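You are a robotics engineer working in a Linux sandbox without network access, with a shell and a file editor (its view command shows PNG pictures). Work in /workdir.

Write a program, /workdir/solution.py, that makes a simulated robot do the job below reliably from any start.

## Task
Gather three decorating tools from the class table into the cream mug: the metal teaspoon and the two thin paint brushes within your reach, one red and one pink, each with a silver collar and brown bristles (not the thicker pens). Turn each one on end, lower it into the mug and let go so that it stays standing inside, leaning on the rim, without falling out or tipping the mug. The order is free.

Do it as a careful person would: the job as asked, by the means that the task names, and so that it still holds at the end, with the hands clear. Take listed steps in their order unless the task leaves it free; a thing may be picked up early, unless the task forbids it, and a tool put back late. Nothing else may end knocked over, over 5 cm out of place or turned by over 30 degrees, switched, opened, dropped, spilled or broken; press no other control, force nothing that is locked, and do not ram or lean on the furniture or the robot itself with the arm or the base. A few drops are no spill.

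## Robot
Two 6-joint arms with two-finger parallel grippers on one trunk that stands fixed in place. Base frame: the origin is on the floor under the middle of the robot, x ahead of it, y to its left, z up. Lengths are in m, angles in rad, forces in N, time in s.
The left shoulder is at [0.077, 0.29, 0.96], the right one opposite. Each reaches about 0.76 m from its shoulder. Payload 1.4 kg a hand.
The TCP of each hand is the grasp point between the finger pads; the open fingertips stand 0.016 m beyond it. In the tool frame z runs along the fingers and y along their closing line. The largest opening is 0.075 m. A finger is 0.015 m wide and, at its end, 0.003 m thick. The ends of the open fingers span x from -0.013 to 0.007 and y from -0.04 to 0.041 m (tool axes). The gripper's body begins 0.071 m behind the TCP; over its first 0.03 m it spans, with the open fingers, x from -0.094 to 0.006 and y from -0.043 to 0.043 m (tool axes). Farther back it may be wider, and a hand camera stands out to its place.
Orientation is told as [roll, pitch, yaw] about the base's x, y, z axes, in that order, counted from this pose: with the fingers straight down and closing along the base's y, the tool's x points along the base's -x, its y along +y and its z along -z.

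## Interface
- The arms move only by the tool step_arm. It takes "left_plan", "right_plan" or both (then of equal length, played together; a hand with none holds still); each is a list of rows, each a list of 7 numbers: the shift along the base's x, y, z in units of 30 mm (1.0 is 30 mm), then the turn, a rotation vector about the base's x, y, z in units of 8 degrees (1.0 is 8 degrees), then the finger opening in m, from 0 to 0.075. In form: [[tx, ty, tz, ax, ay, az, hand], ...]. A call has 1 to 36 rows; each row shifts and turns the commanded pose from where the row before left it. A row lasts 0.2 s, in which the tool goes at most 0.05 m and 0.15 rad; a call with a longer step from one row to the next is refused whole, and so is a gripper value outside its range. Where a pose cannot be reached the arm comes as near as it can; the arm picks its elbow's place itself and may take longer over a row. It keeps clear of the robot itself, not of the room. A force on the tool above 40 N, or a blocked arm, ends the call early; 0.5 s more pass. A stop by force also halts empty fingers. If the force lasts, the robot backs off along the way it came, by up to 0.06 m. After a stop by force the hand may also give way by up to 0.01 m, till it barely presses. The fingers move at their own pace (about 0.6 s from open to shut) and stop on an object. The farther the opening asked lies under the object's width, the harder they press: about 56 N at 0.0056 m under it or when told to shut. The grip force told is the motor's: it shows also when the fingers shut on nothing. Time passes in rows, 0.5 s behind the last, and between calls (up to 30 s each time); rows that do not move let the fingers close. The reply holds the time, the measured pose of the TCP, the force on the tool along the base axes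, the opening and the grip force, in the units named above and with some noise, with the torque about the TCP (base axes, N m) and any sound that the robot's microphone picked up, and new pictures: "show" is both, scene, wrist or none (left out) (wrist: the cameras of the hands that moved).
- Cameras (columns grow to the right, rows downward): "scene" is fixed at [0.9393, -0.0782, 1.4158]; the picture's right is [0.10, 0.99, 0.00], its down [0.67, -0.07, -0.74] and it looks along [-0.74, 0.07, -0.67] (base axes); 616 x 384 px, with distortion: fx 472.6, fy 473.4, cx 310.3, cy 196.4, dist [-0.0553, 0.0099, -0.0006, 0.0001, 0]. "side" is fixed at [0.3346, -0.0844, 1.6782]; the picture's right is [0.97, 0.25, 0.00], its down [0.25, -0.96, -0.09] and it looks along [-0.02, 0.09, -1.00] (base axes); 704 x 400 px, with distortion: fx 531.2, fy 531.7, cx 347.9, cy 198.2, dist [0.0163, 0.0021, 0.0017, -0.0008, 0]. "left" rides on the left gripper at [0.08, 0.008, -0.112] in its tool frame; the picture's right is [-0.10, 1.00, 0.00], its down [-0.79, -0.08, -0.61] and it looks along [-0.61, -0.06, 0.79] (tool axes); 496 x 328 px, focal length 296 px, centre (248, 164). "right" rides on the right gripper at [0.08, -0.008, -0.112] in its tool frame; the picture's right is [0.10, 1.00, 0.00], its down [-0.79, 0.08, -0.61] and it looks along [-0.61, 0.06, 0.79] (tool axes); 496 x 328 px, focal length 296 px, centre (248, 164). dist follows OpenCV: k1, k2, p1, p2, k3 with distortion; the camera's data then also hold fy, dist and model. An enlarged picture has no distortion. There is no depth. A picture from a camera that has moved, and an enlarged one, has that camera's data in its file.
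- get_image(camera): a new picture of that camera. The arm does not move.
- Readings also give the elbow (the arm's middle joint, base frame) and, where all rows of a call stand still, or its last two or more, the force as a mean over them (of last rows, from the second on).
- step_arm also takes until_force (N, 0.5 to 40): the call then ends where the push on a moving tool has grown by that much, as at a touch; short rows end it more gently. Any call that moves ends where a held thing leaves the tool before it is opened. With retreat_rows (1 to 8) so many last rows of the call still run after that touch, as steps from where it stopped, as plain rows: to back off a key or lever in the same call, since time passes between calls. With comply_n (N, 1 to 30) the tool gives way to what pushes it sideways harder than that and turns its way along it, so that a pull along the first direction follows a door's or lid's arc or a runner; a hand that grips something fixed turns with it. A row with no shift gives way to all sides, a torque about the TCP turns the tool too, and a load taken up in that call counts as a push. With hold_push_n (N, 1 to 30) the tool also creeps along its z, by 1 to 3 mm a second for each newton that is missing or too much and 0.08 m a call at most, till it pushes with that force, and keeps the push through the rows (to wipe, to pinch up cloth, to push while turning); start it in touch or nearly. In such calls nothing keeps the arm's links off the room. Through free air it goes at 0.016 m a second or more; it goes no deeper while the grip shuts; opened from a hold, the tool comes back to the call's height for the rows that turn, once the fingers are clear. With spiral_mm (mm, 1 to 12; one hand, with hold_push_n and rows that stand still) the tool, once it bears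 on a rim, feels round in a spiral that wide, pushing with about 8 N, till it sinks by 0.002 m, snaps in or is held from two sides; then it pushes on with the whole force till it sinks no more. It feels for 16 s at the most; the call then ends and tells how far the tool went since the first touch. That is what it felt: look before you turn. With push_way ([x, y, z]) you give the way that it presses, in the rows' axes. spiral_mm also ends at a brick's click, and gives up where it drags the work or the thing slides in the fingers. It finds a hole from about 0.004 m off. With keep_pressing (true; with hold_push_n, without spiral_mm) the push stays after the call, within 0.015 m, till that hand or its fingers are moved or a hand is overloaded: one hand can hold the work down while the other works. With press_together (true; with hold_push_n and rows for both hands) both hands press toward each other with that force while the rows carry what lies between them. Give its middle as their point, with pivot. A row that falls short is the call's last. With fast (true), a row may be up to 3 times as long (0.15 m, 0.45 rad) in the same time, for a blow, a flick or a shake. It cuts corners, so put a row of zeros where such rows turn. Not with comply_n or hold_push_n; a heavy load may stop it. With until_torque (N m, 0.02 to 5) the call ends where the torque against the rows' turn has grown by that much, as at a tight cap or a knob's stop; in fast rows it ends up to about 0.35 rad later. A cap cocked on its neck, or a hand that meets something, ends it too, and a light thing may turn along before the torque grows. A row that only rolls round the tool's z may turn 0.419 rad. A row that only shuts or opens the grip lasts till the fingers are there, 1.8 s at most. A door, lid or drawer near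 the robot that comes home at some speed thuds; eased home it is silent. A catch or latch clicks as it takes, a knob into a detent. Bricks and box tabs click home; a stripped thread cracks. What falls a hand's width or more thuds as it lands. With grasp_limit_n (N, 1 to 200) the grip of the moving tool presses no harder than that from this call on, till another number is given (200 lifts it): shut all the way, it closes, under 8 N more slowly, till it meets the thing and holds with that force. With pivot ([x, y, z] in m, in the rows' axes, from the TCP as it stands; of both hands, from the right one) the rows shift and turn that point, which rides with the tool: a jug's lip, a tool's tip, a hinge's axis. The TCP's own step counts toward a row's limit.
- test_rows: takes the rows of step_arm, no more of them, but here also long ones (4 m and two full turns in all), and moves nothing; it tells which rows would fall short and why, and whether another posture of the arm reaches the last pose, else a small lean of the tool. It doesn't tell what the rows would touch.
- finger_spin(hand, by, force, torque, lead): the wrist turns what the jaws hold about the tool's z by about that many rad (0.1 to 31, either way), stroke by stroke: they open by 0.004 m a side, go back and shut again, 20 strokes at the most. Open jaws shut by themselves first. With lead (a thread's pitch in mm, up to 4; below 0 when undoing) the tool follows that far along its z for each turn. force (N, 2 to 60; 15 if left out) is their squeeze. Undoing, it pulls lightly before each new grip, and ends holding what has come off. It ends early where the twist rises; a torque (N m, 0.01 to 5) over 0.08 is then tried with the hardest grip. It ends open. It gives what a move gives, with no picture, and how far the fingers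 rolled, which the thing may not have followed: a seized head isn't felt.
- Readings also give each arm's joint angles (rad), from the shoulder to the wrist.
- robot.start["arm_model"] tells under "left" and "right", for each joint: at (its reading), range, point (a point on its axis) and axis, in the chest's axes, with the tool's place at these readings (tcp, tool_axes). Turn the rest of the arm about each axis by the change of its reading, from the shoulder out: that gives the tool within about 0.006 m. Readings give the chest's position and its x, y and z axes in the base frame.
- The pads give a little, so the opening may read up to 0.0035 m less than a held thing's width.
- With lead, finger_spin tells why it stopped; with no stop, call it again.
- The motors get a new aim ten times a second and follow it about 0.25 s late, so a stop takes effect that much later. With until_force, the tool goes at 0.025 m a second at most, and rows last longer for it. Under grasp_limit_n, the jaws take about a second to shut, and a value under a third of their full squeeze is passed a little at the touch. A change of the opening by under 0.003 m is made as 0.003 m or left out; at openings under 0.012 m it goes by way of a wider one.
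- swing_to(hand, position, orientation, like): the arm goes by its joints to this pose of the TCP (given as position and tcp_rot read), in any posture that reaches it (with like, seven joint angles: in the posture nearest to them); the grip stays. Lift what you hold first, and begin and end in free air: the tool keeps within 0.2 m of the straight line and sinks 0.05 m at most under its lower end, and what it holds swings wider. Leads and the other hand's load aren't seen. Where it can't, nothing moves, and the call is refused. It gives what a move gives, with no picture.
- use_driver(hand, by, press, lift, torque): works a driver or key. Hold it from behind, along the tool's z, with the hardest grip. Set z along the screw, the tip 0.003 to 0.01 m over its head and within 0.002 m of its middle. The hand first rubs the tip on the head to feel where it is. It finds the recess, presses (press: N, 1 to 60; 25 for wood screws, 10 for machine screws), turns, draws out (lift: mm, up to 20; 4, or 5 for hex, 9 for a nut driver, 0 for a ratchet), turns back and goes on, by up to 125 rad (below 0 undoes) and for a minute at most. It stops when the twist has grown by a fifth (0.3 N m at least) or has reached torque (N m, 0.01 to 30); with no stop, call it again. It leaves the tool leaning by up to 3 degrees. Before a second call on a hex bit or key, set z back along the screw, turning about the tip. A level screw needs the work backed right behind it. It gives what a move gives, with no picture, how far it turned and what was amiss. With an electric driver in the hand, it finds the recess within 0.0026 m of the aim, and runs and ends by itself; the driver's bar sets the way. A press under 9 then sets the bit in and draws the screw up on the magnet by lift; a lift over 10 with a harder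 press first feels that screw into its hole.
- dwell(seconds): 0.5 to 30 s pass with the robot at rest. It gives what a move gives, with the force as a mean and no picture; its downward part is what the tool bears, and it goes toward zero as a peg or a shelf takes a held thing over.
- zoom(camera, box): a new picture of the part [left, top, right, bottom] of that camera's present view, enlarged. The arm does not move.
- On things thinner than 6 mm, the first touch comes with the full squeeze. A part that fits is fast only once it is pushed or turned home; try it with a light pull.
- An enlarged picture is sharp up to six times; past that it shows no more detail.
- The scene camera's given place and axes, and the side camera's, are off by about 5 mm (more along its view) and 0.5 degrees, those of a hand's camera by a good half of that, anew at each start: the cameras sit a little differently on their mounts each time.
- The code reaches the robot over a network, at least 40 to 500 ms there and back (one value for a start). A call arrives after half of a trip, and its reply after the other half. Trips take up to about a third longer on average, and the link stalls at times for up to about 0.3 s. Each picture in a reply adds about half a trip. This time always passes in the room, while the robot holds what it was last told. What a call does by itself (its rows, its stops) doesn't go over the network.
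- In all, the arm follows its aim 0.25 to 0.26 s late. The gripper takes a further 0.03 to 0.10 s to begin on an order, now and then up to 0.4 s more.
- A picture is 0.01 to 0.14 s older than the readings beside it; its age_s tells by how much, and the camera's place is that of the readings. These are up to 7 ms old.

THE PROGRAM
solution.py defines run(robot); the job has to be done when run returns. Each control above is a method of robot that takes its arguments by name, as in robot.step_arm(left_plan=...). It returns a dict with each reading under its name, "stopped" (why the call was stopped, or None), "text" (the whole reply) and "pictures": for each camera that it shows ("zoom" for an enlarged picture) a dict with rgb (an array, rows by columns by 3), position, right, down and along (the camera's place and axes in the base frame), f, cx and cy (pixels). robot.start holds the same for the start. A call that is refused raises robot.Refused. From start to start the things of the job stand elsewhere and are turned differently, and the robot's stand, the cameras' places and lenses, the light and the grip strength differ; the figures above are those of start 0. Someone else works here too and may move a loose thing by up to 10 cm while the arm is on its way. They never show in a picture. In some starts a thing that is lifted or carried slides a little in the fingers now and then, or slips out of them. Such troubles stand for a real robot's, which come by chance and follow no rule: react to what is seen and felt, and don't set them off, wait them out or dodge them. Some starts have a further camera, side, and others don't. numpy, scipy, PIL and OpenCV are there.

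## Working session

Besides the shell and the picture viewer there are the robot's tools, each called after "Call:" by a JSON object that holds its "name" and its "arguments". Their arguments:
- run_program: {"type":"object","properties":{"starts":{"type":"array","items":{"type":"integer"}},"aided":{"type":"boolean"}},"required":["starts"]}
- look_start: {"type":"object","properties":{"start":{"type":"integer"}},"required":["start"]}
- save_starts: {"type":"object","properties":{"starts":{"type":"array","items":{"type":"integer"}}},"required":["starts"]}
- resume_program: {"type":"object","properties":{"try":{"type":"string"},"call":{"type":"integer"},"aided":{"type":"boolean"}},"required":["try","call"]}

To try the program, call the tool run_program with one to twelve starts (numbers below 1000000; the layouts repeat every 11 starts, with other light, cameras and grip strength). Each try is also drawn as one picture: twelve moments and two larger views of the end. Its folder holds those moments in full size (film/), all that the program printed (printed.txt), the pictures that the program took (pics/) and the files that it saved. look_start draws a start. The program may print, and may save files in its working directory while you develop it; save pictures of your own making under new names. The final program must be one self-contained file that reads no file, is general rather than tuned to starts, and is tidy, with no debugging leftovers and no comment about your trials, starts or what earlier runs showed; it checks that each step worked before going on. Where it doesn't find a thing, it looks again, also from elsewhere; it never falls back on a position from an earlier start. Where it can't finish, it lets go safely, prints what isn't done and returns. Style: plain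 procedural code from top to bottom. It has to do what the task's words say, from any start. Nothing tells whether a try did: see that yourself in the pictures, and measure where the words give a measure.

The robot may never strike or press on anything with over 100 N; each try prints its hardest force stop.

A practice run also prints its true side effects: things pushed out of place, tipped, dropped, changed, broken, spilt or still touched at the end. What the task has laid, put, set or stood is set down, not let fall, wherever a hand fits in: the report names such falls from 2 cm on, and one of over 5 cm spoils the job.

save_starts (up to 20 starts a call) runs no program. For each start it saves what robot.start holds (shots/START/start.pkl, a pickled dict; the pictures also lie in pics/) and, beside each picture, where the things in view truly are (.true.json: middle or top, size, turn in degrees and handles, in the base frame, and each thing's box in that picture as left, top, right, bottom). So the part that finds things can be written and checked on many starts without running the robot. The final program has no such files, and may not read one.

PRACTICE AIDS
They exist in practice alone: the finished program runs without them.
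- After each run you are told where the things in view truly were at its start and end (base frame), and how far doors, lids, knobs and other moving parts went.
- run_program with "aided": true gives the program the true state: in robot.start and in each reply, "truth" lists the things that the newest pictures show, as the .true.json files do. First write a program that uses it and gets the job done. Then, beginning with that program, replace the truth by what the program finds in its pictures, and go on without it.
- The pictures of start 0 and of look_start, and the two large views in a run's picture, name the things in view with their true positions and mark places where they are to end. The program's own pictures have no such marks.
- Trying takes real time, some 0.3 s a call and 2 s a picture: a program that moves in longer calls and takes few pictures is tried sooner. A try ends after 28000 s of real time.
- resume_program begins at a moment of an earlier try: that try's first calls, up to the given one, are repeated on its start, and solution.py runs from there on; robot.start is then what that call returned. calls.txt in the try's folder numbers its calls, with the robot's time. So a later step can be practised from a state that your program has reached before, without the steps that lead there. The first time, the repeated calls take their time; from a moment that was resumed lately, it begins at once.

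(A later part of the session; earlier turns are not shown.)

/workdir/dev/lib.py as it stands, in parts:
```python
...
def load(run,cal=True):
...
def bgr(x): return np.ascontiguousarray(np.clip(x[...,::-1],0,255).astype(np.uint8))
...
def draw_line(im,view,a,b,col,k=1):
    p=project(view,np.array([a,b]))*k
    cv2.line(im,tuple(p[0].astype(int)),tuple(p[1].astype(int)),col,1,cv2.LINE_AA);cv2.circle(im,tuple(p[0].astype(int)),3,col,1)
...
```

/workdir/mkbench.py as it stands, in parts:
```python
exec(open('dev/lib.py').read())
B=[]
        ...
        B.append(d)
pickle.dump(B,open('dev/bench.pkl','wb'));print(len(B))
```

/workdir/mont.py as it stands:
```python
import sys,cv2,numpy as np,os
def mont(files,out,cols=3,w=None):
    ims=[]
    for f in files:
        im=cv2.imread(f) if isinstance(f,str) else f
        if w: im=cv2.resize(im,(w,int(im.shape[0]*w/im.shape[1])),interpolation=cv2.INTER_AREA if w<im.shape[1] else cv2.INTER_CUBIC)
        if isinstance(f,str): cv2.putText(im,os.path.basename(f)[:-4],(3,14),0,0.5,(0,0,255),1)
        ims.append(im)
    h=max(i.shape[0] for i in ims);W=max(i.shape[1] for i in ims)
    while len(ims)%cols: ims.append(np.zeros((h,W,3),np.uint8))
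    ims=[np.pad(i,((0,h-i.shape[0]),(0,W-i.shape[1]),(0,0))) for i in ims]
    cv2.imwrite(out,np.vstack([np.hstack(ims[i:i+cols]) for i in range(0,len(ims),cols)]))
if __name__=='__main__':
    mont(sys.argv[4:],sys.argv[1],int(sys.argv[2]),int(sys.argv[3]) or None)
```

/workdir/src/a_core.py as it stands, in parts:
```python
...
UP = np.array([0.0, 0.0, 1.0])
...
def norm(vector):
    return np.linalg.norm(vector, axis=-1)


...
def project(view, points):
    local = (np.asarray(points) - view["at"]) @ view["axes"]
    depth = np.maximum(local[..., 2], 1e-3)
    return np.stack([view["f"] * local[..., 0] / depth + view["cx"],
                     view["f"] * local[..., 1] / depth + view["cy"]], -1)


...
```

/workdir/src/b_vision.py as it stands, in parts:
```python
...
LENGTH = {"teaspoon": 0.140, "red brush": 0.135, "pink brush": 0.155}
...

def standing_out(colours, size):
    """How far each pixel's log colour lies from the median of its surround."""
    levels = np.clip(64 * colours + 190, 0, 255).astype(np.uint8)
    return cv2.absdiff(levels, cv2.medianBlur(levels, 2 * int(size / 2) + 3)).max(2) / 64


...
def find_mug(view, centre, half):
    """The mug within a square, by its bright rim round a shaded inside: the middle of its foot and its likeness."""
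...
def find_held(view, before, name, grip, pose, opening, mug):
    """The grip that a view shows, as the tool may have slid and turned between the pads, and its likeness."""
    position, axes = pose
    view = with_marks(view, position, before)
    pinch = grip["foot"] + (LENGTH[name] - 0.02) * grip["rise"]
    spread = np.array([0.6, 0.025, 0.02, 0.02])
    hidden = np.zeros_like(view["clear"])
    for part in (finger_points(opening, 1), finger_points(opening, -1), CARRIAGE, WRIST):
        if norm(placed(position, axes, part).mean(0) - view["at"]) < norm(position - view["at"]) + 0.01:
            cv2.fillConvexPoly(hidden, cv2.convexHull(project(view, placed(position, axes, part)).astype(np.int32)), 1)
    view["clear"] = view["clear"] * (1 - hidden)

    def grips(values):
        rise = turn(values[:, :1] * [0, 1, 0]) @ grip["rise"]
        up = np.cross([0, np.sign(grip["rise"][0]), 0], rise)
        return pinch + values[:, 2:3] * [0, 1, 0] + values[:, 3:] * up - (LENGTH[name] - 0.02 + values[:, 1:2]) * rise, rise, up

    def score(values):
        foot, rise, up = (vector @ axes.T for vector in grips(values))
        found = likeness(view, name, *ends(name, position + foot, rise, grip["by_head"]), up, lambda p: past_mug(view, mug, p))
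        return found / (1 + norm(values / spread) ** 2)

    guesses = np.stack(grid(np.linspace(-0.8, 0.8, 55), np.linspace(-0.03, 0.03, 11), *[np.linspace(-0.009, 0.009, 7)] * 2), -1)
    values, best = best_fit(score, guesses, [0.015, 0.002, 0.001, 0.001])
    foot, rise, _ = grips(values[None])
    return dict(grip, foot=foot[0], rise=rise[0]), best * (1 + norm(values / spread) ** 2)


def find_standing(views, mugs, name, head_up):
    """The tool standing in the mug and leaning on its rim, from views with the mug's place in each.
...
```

View /workdir/v/m.png

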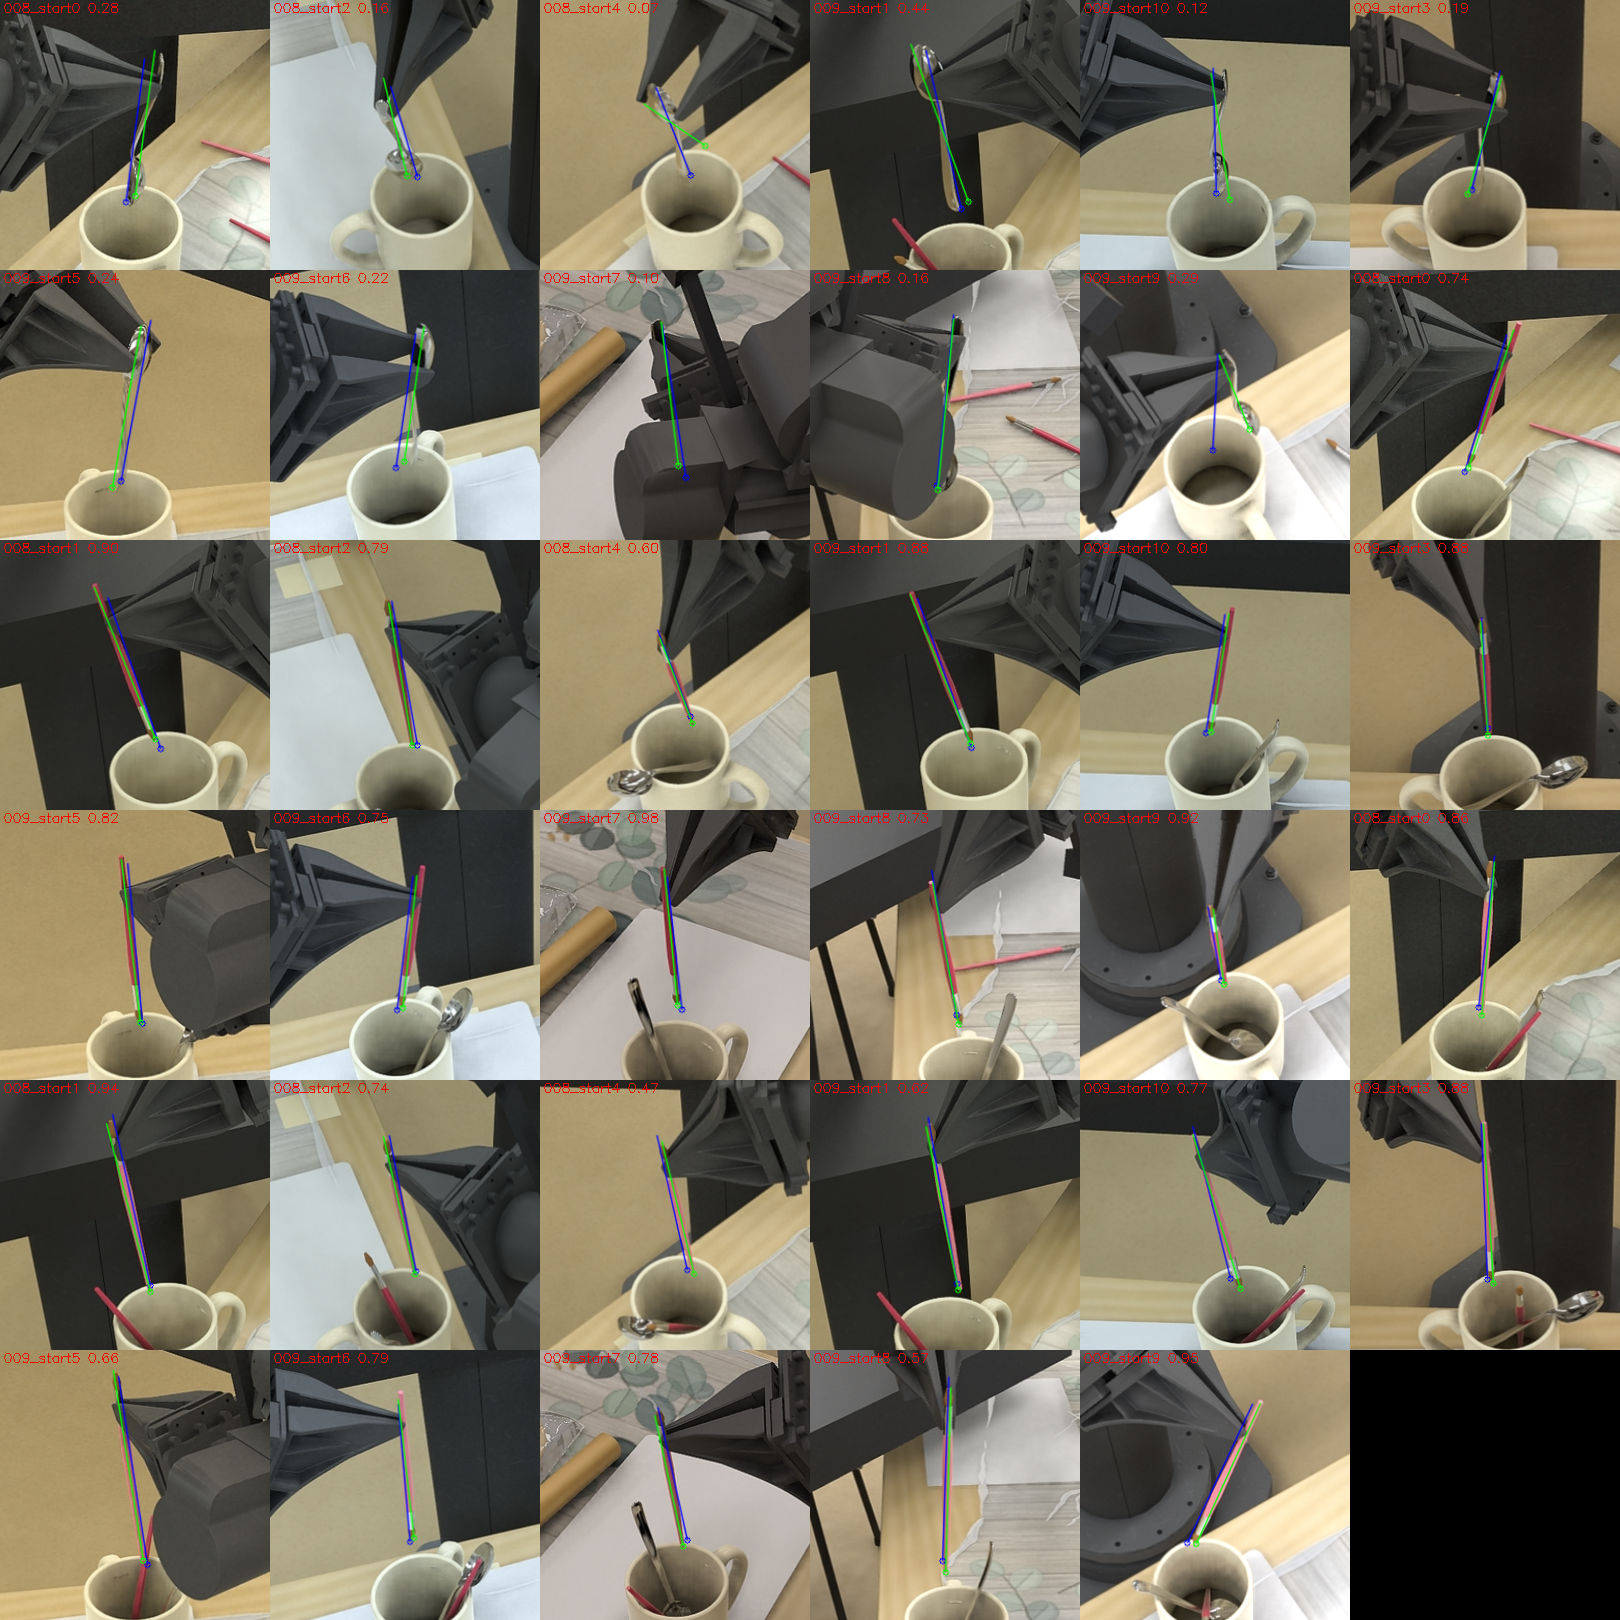

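```bash
cd /workdir
sed -i 's/spread = np.array(\[0.6, 0.025, 0.02, 0.02\])/spread = np.array([0.7, 0.06, 0.025, 0.025])/' src/b_vision.py
cat > t21.py <<'EOF'
exec(open('dev/lib.py').read())
B=pickle.load(open('dev/bench.pkl','rb'))
def V(b): return dict(b['view'],rgb=b['view']['rgb'].astype(np.float32))
def job(k):
    b=B[k];s=B[k+1]
    if s['tag']!='scene' or s['run']!=b['run']: return None
    vs=[V(b),V(s)];f=[find_mug(v,s['mug'],0.03) for v in vs];mugs=[x[0] for x in f]
    heads={x['name']:x['grip']['by_head'] for x in B if x['run']==b['run'] and x['tag']=='above'}
    res={}
    for name in LENGTH:
        t0=time.time();(foot,rise),sc=find_standing(vs,mugs,name,heads.get(name,False));t=b['truth'].get(name) or s['truth'].get(name);tm=b['truth'].get('mug') or s['truth'].get('mug')
        err=None
        if name in b['standing'] and t and tm: mc=tm[0]-0.019*tm[1];err=norm((foot+LENGTH[name]/2*rise-(t[0]-mc))[:2])*1000
        res[name]=(name in b['standing'],sc,foot,rise,err,time.time()-t0)
    return k,res,mugs,[x[1] for x in f]
from multiprocessing import Pool
cv2.setNumThreads(1)
R=[r for r in Pool(2).map(job,[k for k,b in enumerate(B[:-1]) if b['tag']=='above']) if r]
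for name in LENGTH:
    r=[x[1][name] for x in R];r.sort(key=lambda x:x[1])
    print(name,'in',np.round([x[1] for x in r if x[0]],2),'\n  err',np.round([x[4] or -1 for x in r if x[0]]),'\n  out',np.round([x[1] for x in r if not x[0]],2),'t',max(x[5] for x in r))
print('mug wrist score',np.sort([x[3][0] for x in R])[:5],'wrist-scene',np.round([norm(x[2][0]-x[2][1])*1000 for x in R]))
out=[]
bad=sorted(R,key=lambda x:-max([(y[4] or 0) for y in x[1].values()]))[:9]
for k,res,mugs,_ in bad:
    for b,m in zip(B[k:k+2],mugs):
        v=V(b);c=project(v,m+0.09*UP);h=v['f']*0.075/norm(m+0.1*UP-v['at']);z=135/h
        im=cv2.warpAffine(bgr(v['rgb']),np.array([[z,0,135-c[0]*z],[0,z,135-c[1]*z]]),(270,270),flags=cv2.INTER_CUBIC);v2=dict(v,f=v['f']*z,cx=135+(v['cx']-c[0])*z,cy=135+(v['cy']-c[1])*z)
        for (name,y),col in zip(res.items(),[(255,0,0),(0,255,0),(0,255,255)]):
            if y[0]: draw_line(im,v2,m+y[2],m+y[2]+LENGTH[name]*y[3],col)
        cv2.putText(im,b['run']+' '+' '.join('%.2f'%y[1] for y in res.values()),(3,12),0,0.45,(0,0,255),1);out.append(im)
mont(out,'v/m.png',6)
EOF
time python3 t21.py
```

```text
teaspoon in [0.12 0.12 0.13 0.15 0.16 0.16 0.17 0.17 0.17 0.17 0.17 0.17 0.17 0.18 0.18 0.18 0.18 0.18 0.18 0.19 0.19 0.19 0.2  0.2  0.2  0.21 0.21 0.21 0.22 0.27 0.27] 
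  err [31. 45. 37. 10. 30.  3.  2.  1.  7.  8.  5.  3.  3.  7. 22.  8.  3. 56.  3.  2. 23.  3.  2.  4.  3.  3.  1. 15.  7.  1.  3.] 
  out [0.12 0.12 0.18 0.18] t 3.0627357959747314
red brush in [0.28 0.31 0.32 0.33 0.35 0.36 0.38 0.41 0.44 0.45 0.46 0.48 0.5  0.5  0.53 0.55 0.55 0.56 0.58 0.59 0.6  0.6  0.63 0.64 0.64] 
  err [ 1.  4.  1.  2.  3.  4. 10.  4.  2.  6. 15. 12.  0.  1.  2.  3. 12.  3.  3.  2.  1.  3.  2.  1.  2.] 
  out [0.03 0.03 0.03 0.03 0.03 0.05 0.05 0.05 0.05 0.05] t 1.7547190189361572
pink brush in [0.27 0.3  0.3  0.32 0.4  0.4  0.44 0.46 0.47 0.51 0.51 0.51 0.52] 
  err [ 4. 20.  6. 22.  0. 14.  3.  1.  4.  3.  1.  4.  1.] 
  out [0.06 0.06 0.06 0.07 0.08 0.08 0.08 0.09 0.11 0.11 0.17 0.18 0.19 0.19 0.2  0.24 0.24 0.25 0.25 0.26 0.28 0.3 ] t 1.8280811309814453
mug wrist score [0.672 0.677 0.772 0.778 0.782] wrist-scene [1. 2. 7. 5. 3. 4. 4. 2. 4. 5. 8. 2. 3. 4. 2. 4. 9. 4. 3. 4. 5. 2. 3. 2. 2. 4. 2. 2. 2. 1. 4. 3. 0. 5. 2.]
real	1m36.726s
user	2m45.572s
sys	0m4.278s
```

View /workdir/v/m.png

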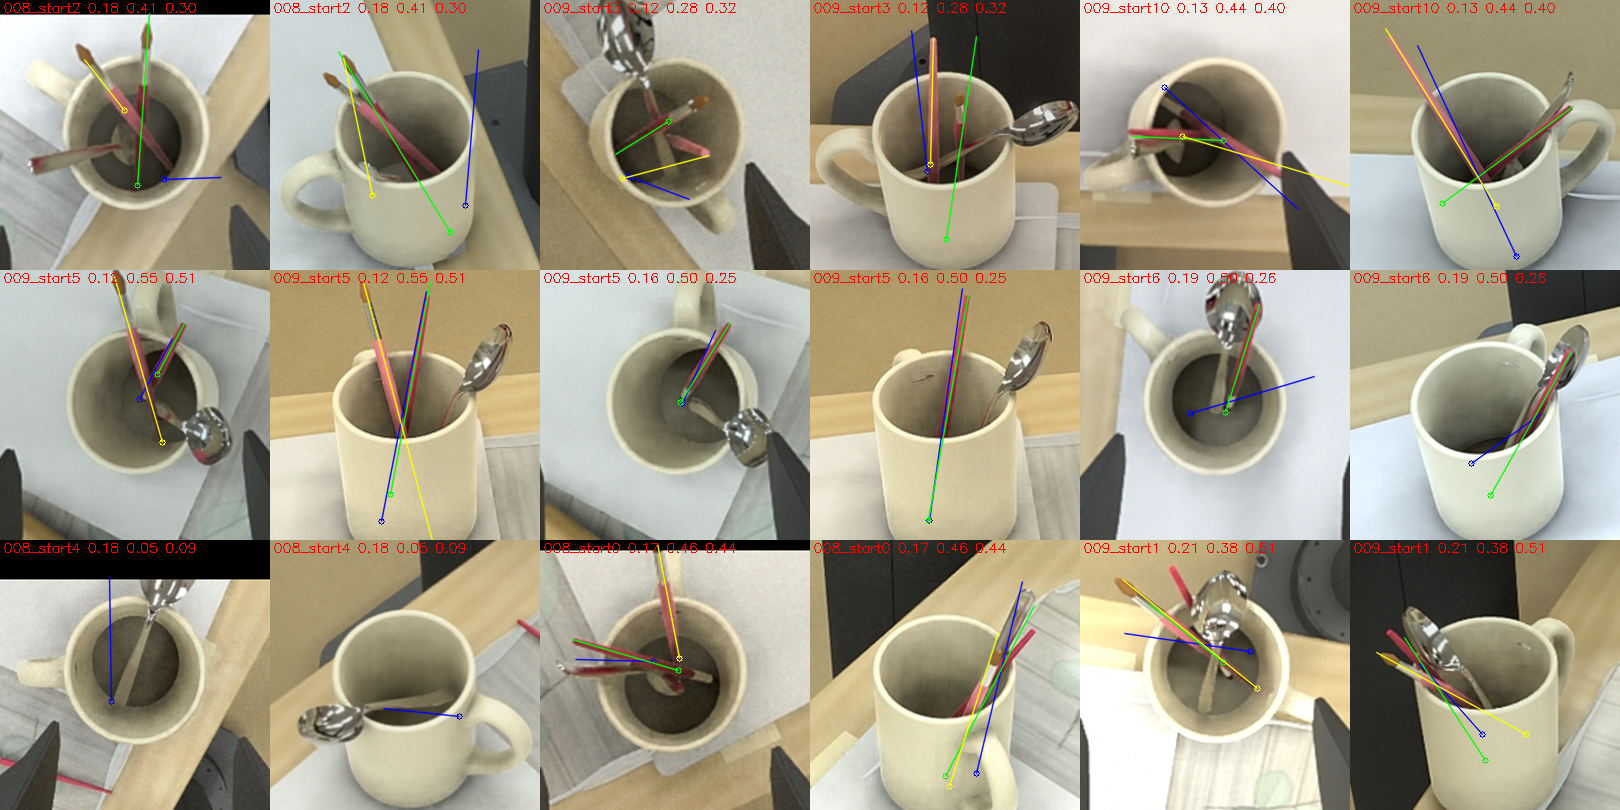

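```bash
cd /workdir && ls && wc -l src/*.py dev/*.py && cat src/a_core.py
```

```text
ba.py
build.py
dev
feas.py
fit.py
geo.py
kin.py
lay.py
mkbench.py
mont.py
pics
runs
shots
show.py
solution.py
src
start0
summ.py
t1.py
t10.py
t11.py
t12.py
t13.py
t14.py
t15.py
t16.py
t17.py
t18.py
t19.py
t2.py
t20.py
t21.py
t3.py
t4.py
t5.py
t6.py
t7.py
t8.py
t8s.py
t9.py
tips.py
v
  410 src/a_core.py
  270 src/b_vision.py
  185 src/c_plan.py
   60 src/d_act.py
   68 dev/exp1.py
   83 dev/exp2.py
   55 dev/lib.py
   20 dev/record.py
   47 dev/survey.py
 1198 total
"""Stand the teaspoon and the two thin paint brushes in the cream mug."""
import cv2
import numpy as np
from scipy.optimize import least_squares
from scipy.spatial.transform import Rotation

TABLE = 0.73
UP = np.array([0.0, 0.0, 1.0])
SIDE = {"left": 1, "right": -1}


# ---------------------------------------------------------------- geometry

def turn(vector):
    return Rotation.from_rotvec(vector).as_matrix()


def heading(angle):
    return np.stack([np.cos(angle), np.sin(angle), 0.0 * angle], -1)


def norm(vector):
    return np.linalg.norm(vector, axis=-1)


def grid(*values):
    """All combinations of the given values, one flat array for each."""
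    return [a.ravel() for a in np.meshgrid(*values, indexing="ij")]


def hand_axes(yaw, tilt, roll):
    """Tool axes that look along yaw, with the fingers tilted forward and rolled sideways."""
    angles = np.stack(np.broadcast_arrays(-tilt, roll, yaw), -1)
    return Rotation.from_euler("yxz", angles).as_matrix() @ np.diag([-1.0, 1.0, -1.0])


# -------------------------------------------------------------- kinematics
# Both arms are described by the same six angles: swing, shoulder, elbow, wrist pitch,
# wrist yaw and roll. All functions take batches.

UPPER_ARM, FOREARM, FOREARM_BEND, WRIST_LINK, SHOULDER_OUT = 0.264, 0.2522, 0.2408, 0.0739, 0.02
WRIST_TO_TCP = np.array([0.044, 0.0, 0.1665])
JOINT_LOW = np.radians([-100, -60, 24, -76, 14, -111])
JOINT_HIGH = np.radians([100, 105, 150, 76, 166, 111])
LOW_WEIGHT = np.array([1, 1, 0.2, 1, 1, 1])


def shoulder(hand):
    return np.array([0.06, 0.3 * SIDE[hand], 0.96])


def tool_pose(hand, q):
    swing, lift, elbow, pitch, yaw, roll = np.moveaxis(q, -1, 0)[..., None]
    out, across = heading(swing[..., 0]), heading(swing[..., 0] + np.pi / 2)
    upper, fore, link = (np.sin(a) * out + np.cos(a) * UP
                         for a in (lift, lift + elbow - FOREARM_BEND, lift + elbow + pitch))
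    wrist = shoulder(hand) + SHOULDER_OUT * out + UPPER_ARM * upper + FOREARM * fore + WRIST_LINK * link
    z = np.sin(yaw) * link + np.cos(yaw) * across
    y = np.sin(yaw) * across - np.cos(yaw) * link
    x = np.cross(y, z)
    axes = np.stack([np.cos(roll) * x - np.sin(roll) * y, np.sin(roll) * x + np.cos(roll) * y, z], -1)
    return wrist + axes @ WRIST_TO_TCP, axes


def joints_for(hand, position, axes):
    """Joint angles that give a tool pose; beyond reach, those of the stretched arm."""
    wrist = position - axes @ WRIST_TO_TCP - shoulder(hand)
    swing = np.arctan2(wrist[..., 1], wrist[..., 0])
    out = np.einsum("...i,...ij->...j", heading(swing), axes)
    across = np.einsum("...i,...ij->...j", heading(swing + np.pi / 2), axes)
    link = np.arctan2(out[..., 2], axes[..., 2, 2]) % (2 * np.pi)
    reach = norm(wrist[..., :2]) - SHOULDER_OUT - WRIST_LINK * np.sin(link)
    rise = wrist[..., 2] - WRIST_LINK * np.cos(link)
    cosine = (reach ** 2 + rise ** 2 - UPPER_ARM ** 2 - FOREARM ** 2) / (2 * UPPER_ARM * FOREARM)
    bend = np.arccos(np.clip(cosine, -1, 1))
    lift = np.arctan2(reach, rise) - np.arctan2(FOREARM * np.sin(bend), UPPER_ARM + FOREARM * np.cos(bend))
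    elbow = bend + FOREARM_BEND
    yaw = np.arccos(np.clip(across[..., 2], -1, 1))
    return np.stack([swing, lift, elbow, link - lift - elbow, yaw, np.arctan2(-across[..., 0], across[..., 1])], -1)


def joint_room(q):
    """Room of the tightest joint, negative outside its range. A nearly stretched elbow has little reach to give."""
    return np.minimum((q - JOINT_LOW) * LOW_WEIGHT, JOINT_HIGH - q).min(-1)


# ----------------------------------------------------------------- cameras
# A view is a picture with its camera's calibrated place ("at") and axes.

def project(view, points):
    local = (np.asarray(points) - view["at"]) @ view["axes"]
    depth = np.maximum(local[..., 2], 1e-3)
    return np.stack([view["f"] * local[..., 0] / depth + view["cx"],
                     view["f"] * local[..., 1] / depth + view["cy"]], -1)


def on_plane(view, pixels, height):
    """Where the rays through the pixels meet a level plane."""
    pixels = np.asarray(pixels, float)
    local = np.stack([(pixels[..., 0] - view["cx"]) / view["f"], (pixels[..., 1] - view["cy"]) / view["f"],
                      np.ones(pixels.shape[:-1])], -1)
    rays = local @ view["axes"].T
    return view["at"] + rays * ((height - view["at"][2]) / np.minimum(rays[..., 2], -0.02))[..., None]


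def sample(view, image, points):
    """Values of an image of the view at a two-dimensional array of points, and which of them it shows."""
    pixels = (project(view, points) - 0.5).astype(np.float32)
    shown = cv2.remap(view["clear"], pixels, None, cv2.INTER_NEAREST) > 0
    return cv2.remap(image, pixels, None, cv2.INTER_LINEAR, borderMode=cv2.BORDER_REPLICATE), shown


def plane_points(centre, half, step, height):
    """A square grid on a level plane: x grows with the column, y with the row."""
    offsets = step * np.arange(-round(half / step), round(half / step) + 1)
    x, y = np.meshgrid(centre[0] + offsets, centre[1] + offsets)
    return np.stack([x, y, np.full_like(x, height)], -1)


def blur(image, sigma, mask=None):
    image = image.astype(np.float32)
    if mask is None:
        return cv2.GaussianBlur(image, (0, 0), sigma)
    weight = (mask if image.ndim == 2 else np.dstack([mask] * image.shape[2])).astype(np.float32)
    return blur(image * weight, sigma) / (blur(weight, sigma) + 1e-6)


def disc(radius):
    return cv2.getStructuringElement(cv2.MORPH_ELLIPSE, (2 * radius + 1, 2 * radius + 1))


# ---------------------------------------------------------- the hand's shape
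# In the tool frame. The fingers are wedges: straight on the camera's side, sloping on the other.

FINGER_EDGE = np.array([[0.006, 0.016], [0.006, 0.0], [0.006, -0.015], [0.006, -0.03], [0.006, -0.045],
                        [-0.006, 0.016], [-0.014, 0.008], [-0.022, 0.0], [-0.032, -0.01], [-0.042, -0.02],
                        [-0.054, -0.03], [-0.072, -0.043], [-0.097, -0.051]])
CARRIAGE = np.stack(grid([-0.097, -0.065, -0.03, 0.006], [-0.046, -0.023, 0.0, 0.023, 0.046], [-0.056, -0.085]), -1)
CAMERA_MOUNT = np.array([[0.03, 0.0, -0.118], [0.055, 0.0, -0.118], [0.075, 0.0, -0.118], [0.088, 0.0, -0.138]]
                        + [[x, y, z] for x, z in ((0.088, -0.107), (0.104, -0.123)) for y in (-0.02, 0.0, 0.02)])
WRIST = np.stack(grid([-0.075, -0.044, -0.013], [-0.03, 0.03], [-0.12, -0.16, -0.2]), -1)
WIDE_OPEN = 0.075


def finger_thickness(z):
    return np.interp(z, [-0.043, -0.009, 0.016], [0.027, 0.007, 0.003])


def finger_points(opening, sign):
    x, z = FINGER_EDGE.T
    return np.concatenate([np.stack([x, sign * (opening / 2 + share * finger_thickness(z)), z], -1) for share in (0, 1)])


def hand_points(opening):
    return np.concatenate([finger_points(opening, 1), finger_points(opening, -1), CARRIAGE, CAMERA_MOUNT, WRIST])


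def gap_to_box(points, low, high):
    outside = np.maximum(np.subtract(low, points), np.subtract(points, high))
    return norm(np.maximum(outside, 0)) + np.minimum(outside.max(-1), 0)


def gap_to_hand(position, axes, opening, points):
    """Distance of each of the points from the solid hand, for a batch of poses."""
    local = (points - position[..., None, :]) @ axes
    x, y, z = np.moveaxis(local, -1, 0)
    slope = np.interp(z, FINGER_EDGE[:4:-1, 1], FINGER_EDGE[:4:-1, 0])
    fingers = np.max([z - 0.016, -0.056 - z, x - 0.006, 0.7 * (slope - x), np.abs(y) - opening / 2 - finger_thickness(z)], 0)
    return np.min([fingers] + [gap_to_box(local, part.min(0), part.max(0)) for part in (CARRIAGE, CAMERA_MOUNT, WRIST)], 0)


def placed(position, axes, points):
    """Points of the tool frame in the base frame, for a batch of poses."""
    return position[..., None, :] + points @ np.swapaxes(axes, -1, -2)


# ------------------------------------------------------------- calibration
# The motors' angles and the cameras' mounts are all a little off. One error vector holds
# the scene camera's turn and shift and, for each arm, six joint offsets and its camera's
# turn and shift. Each hand picture of the table is matched with the scene camera's and refines it.

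SCENE_ERROR = slice(0, 6)
JOINT_ERROR = {"left": slice(6, 12), "right": slice(18, 24)}
MOUNT_ERROR = {"left": slice(12, 18), "right": slice(24, 30)}
ERROR_SPREAD = np.array([0.008] * 3 + [0.006] * 3 + 2 * ([0.012, 0.02, 0.02, 0.05, 0.04, 0.04] + [0.005] * 3 + [0.004] * 3))
JOINT_PLAY = np.radians([0.15, 0.2, 0.2, 0.35, 0.35, 0.3])
SHARPNESS = 0.00075
FINGERTIPS = np.array([[0.0055, -0.0387, 0.0155], [0.0055, 0.0387, 0.0155]])


def read_joints(reply, hand):
    swing, lift, _, elbow, pitch, yaw, roll = reply[hand + "_joint angles"]
    side = SIDE[hand]
    return np.array([-side * swing, lift, elbow, pitch, np.pi / 2 - side * (yaw - np.pi / 2), side * roll])


def picture_axes(picture):
    return Rotation.from_matrix(np.stack([picture["right"], picture["down"], picture["along"]], -1)).as_matrix()


def make_rig(robot):
    """Everything that is known about the robot and the table."""
    rig = {"robot": robot, "reply": robot.start, "error": np.zeros(30), "doubt": np.diag(ERROR_SPREAD ** 2),
           "mount": {}, "opening": {}, "mug": None, "standing": {}}
    for hand in SIDE:
        picture = robot.start["pictures"][hand]
        position, axes = tool_pose(hand, read_joints(robot.start, hand))
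        rig["mount"][hand] = ((picture["position"] - position) @ axes, axes.T @ picture_axes(picture))
        rig["opening"][hand] = float(np.clip(robot.start[hand + "_opening"], 0, WIDE_OPEN))
    return rig


def true_joints(rig, hand):
    return read_joints(rig["reply"], hand) + rig["error"][JOINT_ERROR[hand]]


def calibrated(rig, view, error=None):
    """The view with its camera placed by the given, or else the present, calibration."""
    error = rig["error"] if error is None else error
    hand = view["camera"]
    if hand == "scene":
        slip = error[SCENE_ERROR]
        return dict(view, at=view["position"] + slip[3:], axes=turn(slip[:3]) @ view["given_axes"])
    slip = error[MOUNT_ERROR[hand]]
    position, axes = tool_pose(hand, view["joints"] + error[JOINT_ERROR[hand]])
    offset, mount_axes = rig["mount"][hand]
    return dict(view, at=position + axes @ (offset + slip[3:]), axes=axes @ turn(slip[:3]) @ mount_axes,
                tool=(position, axes))


def make_view(rig, camera, picture):
    """A calibrated view, with a mask of the pixels that a hand camera's own fingers leave clear."""
    clear = picture.get("filled", np.ones(picture["rgb"].shape[:2])).astype(np.uint8)
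    view = dict(picture, camera=camera, given_axes=picture_axes(picture), clear=clear, rgb=picture["rgb"].astype(np.float32))
    if camera != "scene":
        view["joints"] = read_joints(rig["reply"], camera)
    view = calibrated(rig, view)
    if camera != "scene":
        opening = rig["reply"][camera + "_opening"]
        for part in (finger_points(opening, 1), finger_points(opening, -1), CARRIAGE * [1, 1.6, 1]):
            outline = cv2.convexHull(project(view, placed(*view["tool"], part)).astype(np.int32))
            cv2.fillConvexPoly(view["clear"], outline, 0)
        view["clear"] = cv2.erode(view["clear"], disc(3))
    return view


def hand_view(rig, hand):
    step(rig, hand, [[0.0] * 6 + [rig["opening"][hand]]], show="wrist")
    return make_view(rig, hand, rig["reply"]["pictures"][hand])


def stitched(tiles):
    """Enlarged pictures from one camera joined into one, with their exposures evened out."""
    size, f = np.array(tiles[0]["rgb"].shape[1::-1]), tiles[0]["f"]
    corners = np.array([(np.outer([0, 1], size) - [tile["cx"], tile["cy"]]) * f / tile["f"] for tile in tiles])
    low = corners.min((0, 1))
    width, height = np.ceil(corners.max((0, 1)) - low).astype(int)
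    ramp = np.outer(*(np.minimum(np.arange(n), np.arange(n)[::-1]) + 0.5 for n in size[::-1]))
    total, weight = np.zeros((height, width, 3), np.float32), np.zeros((height, width, 1), np.float32)
    for tile, corner in zip(tiles, corners):
        scale = f / tile["f"]
        placing = np.c_[scale * np.eye(2), corner[0] - low + (scale - 1) / 2]
        rgb = cv2.warpAffine(tile["rgb"].astype(np.float32), placing, (width, height), borderMode=cv2.BORDER_REPLICATE)
        share = cv2.warpAffine(ramp.astype(np.float32), placing, (width, height))[..., None]
        both = (share * weight)[..., 0] > 0
        gain = np.median((total[both] / weight[both] + 1) / (rgb[both] + 1), 0) if both.any() else 1
        total, weight = total + gain * rgb * share, weight + share
    rgb = np.where(weight > 0.1, total / (weight + 1e-6), np.median(tiles[0]["rgb"], (0, 1)))
    return dict(tiles[0], rgb=rgb, cx=-low[0], cy=-low[1], filled=weight[..., 0] > 0.1)


def scene_view(rig, points):
    """A sharp picture from the scene camera that covers the points, as far as it sees them."""
    whole = make_view(rig, "scene", rig["robot"].start["pictures"]["scene"])
    size, pixels = np.array(whole["rgb"].shape[1::-1]), project(whole, points)
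    part = size / np.clip(norm(points.mean(0) - whole["at"]) / whole["f"] / SHARPNESS, 1, 6)
    spare = np.maximum(part - np.ptp(pixels, axis=0), 0) / 2
    first, last = np.clip([pixels.min(0) - spare, pixels.max(0) + spare - part], 0, size - part)
    counts = np.ceil((last - first) / (0.88 * part) - 0.05).astype(int) + 1
    corners = np.stack(grid(*map(np.linspace, first, last, counts)), -1)
    tiles = [rig["robot"].zoom(camera="scene", box=np.r_[corner, corner + part].tolist())["pictures"]["zoom"]
             for corner in corners]
    return make_view(rig, "scene", stitched(tiles))


def refine(rig, misfit):
    """Fold a measurement into the calibration, unless it disagrees with what is known."""
    root = np.linalg.cholesky(rig["doubt"])
    fit = least_squares(lambda v: np.r_[v, misfit(rig["error"] + root @ v)], np.zeros(30), method="lm")
    if norm(fit.x) > 7:
        return False
    rig["error"] = rig["error"] + root @ fit.x
    rig["doubt"] = root @ np.linalg.inv(fit.jac.T @ fit.jac) @ root.T
    return True


def texture(view, points):
    """Fine pattern of the table, free of the cameras' brightness, and where it is seen."""
    colours, seen = sample(view, view["rgb"], points)
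    light = np.log(colours.mean(2) + 10)
    return np.tanh((blur(light, 1, seen) - blur(light, 5, seen)) / 0.05) * seen, seen


def table_matches(rig, view, step_size, reach):
    """Pairs of table points, as the hand camera and as the scene camera place the same patch."""
    middle = on_plane(view, [view["cx"], view["cy"] / 2], TABLE)
    points = plane_points(middle, 0.22 + reach * step_size, step_size, TABLE)
    own, seen = texture(view, points)
    known, _ = texture(calibrated(rig, rig["survey"]), points)
    patch = 13
    seen &= norm(points - view["at"]) < 4 * (view["at"][2] - TABLE)
    seen = cv2.erode(seen.astype(np.uint8), np.ones((2 * patch + 5, 2 * patch + 5)))
    places = np.arange(patch + reach, len(points) - patch - reach, 8)
    pairs = []
    for row, col in zip(*grid(places, places)):
        if not seen[row, col]:
            continue
        piece = own[row - patch:row + patch + 1, col - patch:col + patch + 1]
        area = known[row - patch - reach:row + patch + reach + 1, col - patch - reach:col + patch + reach + 1]
        fit = cv2.matchTemplate(area, piece, cv2.TM_CCOEFF_NORMED)
        _, best, _, (x, y) = cv2.minMaxLoc(fit)
        if best < 0.55 or not (1 < x < 2 * reach - 1 and 1 < y < 2 * reach - 1):
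            continue
        near = fit[y - 2:y + 3, x - 2:x + 3]
        if best - max(near[::4].max(), near[:, ::4].max()) < 0.03:
            continue
        fine = [(a - b) / (2 * (a + b - 2 * best) - 1e-9) for a, b in (near[2, 1:4:2], near[1:4:2, 2])]
        pairs.append([points[row, col], points[row, col] + step_size * np.r_[np.add([x, y], fine) - reach, 0]])
    return np.reshape(pairs, (-1, 2, 3))


def register(rig, view, coarse=False):
    """Refine the calibration with a hand view of the table. Gives the corrected view, or None."""
    joints = JOINT_ERROR[view["camera"]]
    rig["doubt"][joints, joints] += np.diag(JOINT_PLAY ** 2)
    before = rig["error"], rig["doubt"]
    scene = calibrated(rig, rig["survey"])
    for step_size, reach in ([(0.002, 32)] if coarse else []) + [(0.001, 14), (0.001, 5)]:
        view, scene = calibrated(rig, view), calibrated(rig, scene)
        pairs = table_matches(rig, view, step_size, reach)
        rig["error"], rig["doubt"] = before
        if len(pairs) < 12:
            return None
        _, agree = cv2.findHomography(pairs[:, 0, :2] / step_size, pairs[:, 1, :2] / step_size, cv2.RANSAC, 1.2)
        pairs = pairs[agree.ravel() > 0]
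        if len(pairs) < 12:
            return None
        own, known = project(view, pairs[:, 0]), project(scene, pairs[:, 1])
        noise = 0.5 * step_size * np.sqrt(len(pairs) / 12)

        def misfit(error):
            apart = on_plane(calibrated(rig, view, error), own, TABLE) - on_plane(calibrated(rig, scene, error), known, TABLE)
            return apart[:, :2].ravel() / noise

        if not refine(rig, misfit):
            return None
    return calibrated(rig, view)


def register_fingertips(rig, views):
    """Find the open fingertips in several views of one hand camera and refine its mount."""
    brightest = np.max([blur(view["rgb"].max(2), 0.6) for view in views], 0)
    view, found = calibrated(rig, views[-1]), []
    for col, row in project(view, placed(*view["tool"], FINGERTIPS)).astype(int):
        window = cv2.resize(brightest[row - 24:row + 32, col - 24:col + 24], None, fx=4, fy=4, interpolation=cv2.INTER_CUBIC)
        dark = window < (np.percentile(window, 3) + np.percentile(window, 70)) / 2
        _, labels = cv2.connectedComponents(cv2.morphologyEx(dark.astype(np.uint8), cv2.MORPH_OPEN, disc(4)))
        rows, cols = np.nonzero(labels == np.bincount(labels[-1], labels[-1] > 0).argmax())
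        found.append([col - 24 + (cols[rows < rows.min() + 5].mean() + 0.5) / 4, row - 24 + rows.min() / 4])

    def misfit(error):
        moved = calibrated(rig, view, error)
        return (project(moved, placed(*moved["tool"], FINGERTIPS)) - found).ravel() / 0.6

    return refine(rig, misfit)


# ------------------------------------------------------------------ motion

def step(rig, hand, rows, **options):
    """Play rows on one arm; gives the reason for a stop, or None."""
    rows = np.array(rows, float).tolist()
    for first in range(0, len(rows), 36):
        rig["reply"] = rig["robot"].step_arm(**{hand + "_plan": rows[first:first + 36]}, **options)
        if rig["reply"]["stopped"]:
            return rig["reply"]["stopped"]
    return None


def turns_between(axes):
    return Rotation.from_matrix(axes[1:] @ np.swapaxes(axes[:-1], 1, 2)).as_rotvec()


def follow(rig, hand, waypoints, pace=0.04, **options):
    """Move through true joint positions, by at most pace metres a row."""
    corners = np.vstack([true_joints(rig, hand), waypoints])
    path = np.concatenate([np.linspace(a, b, 30) for a, b in zip(corners, corners[1:])])
    positions, axes = tool_pose(hand, path)
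    effort = np.maximum(norm(np.diff(positions, axis=0)) / pace, norm(turns_between(axes)) / min(5 * pace, 0.13))
    progress = np.r_[0, np.cumsum(effort)]
    marks = np.linspace(0, progress[-1], int(progress[-1]) + 2)
    path = np.stack([np.interp(marks, progress, joint) for joint in path.T], -1)
    positions, axes = tool_pose(hand, path - rig["error"][JOINT_ERROR[hand]])
    rows = np.c_[np.diff(positions, axis=0) / 0.03, turns_between(axes) / np.radians(8), np.full(len(path) - 1, rig["opening"][hand])]
    return step(rig, hand, rows, **options)


def set_opening(rig, hand, opening, **options):
    rig["opening"][hand] = opening
    return step(rig, hand, [[0.0] * 6 + [opening]] * 2, **options)
```

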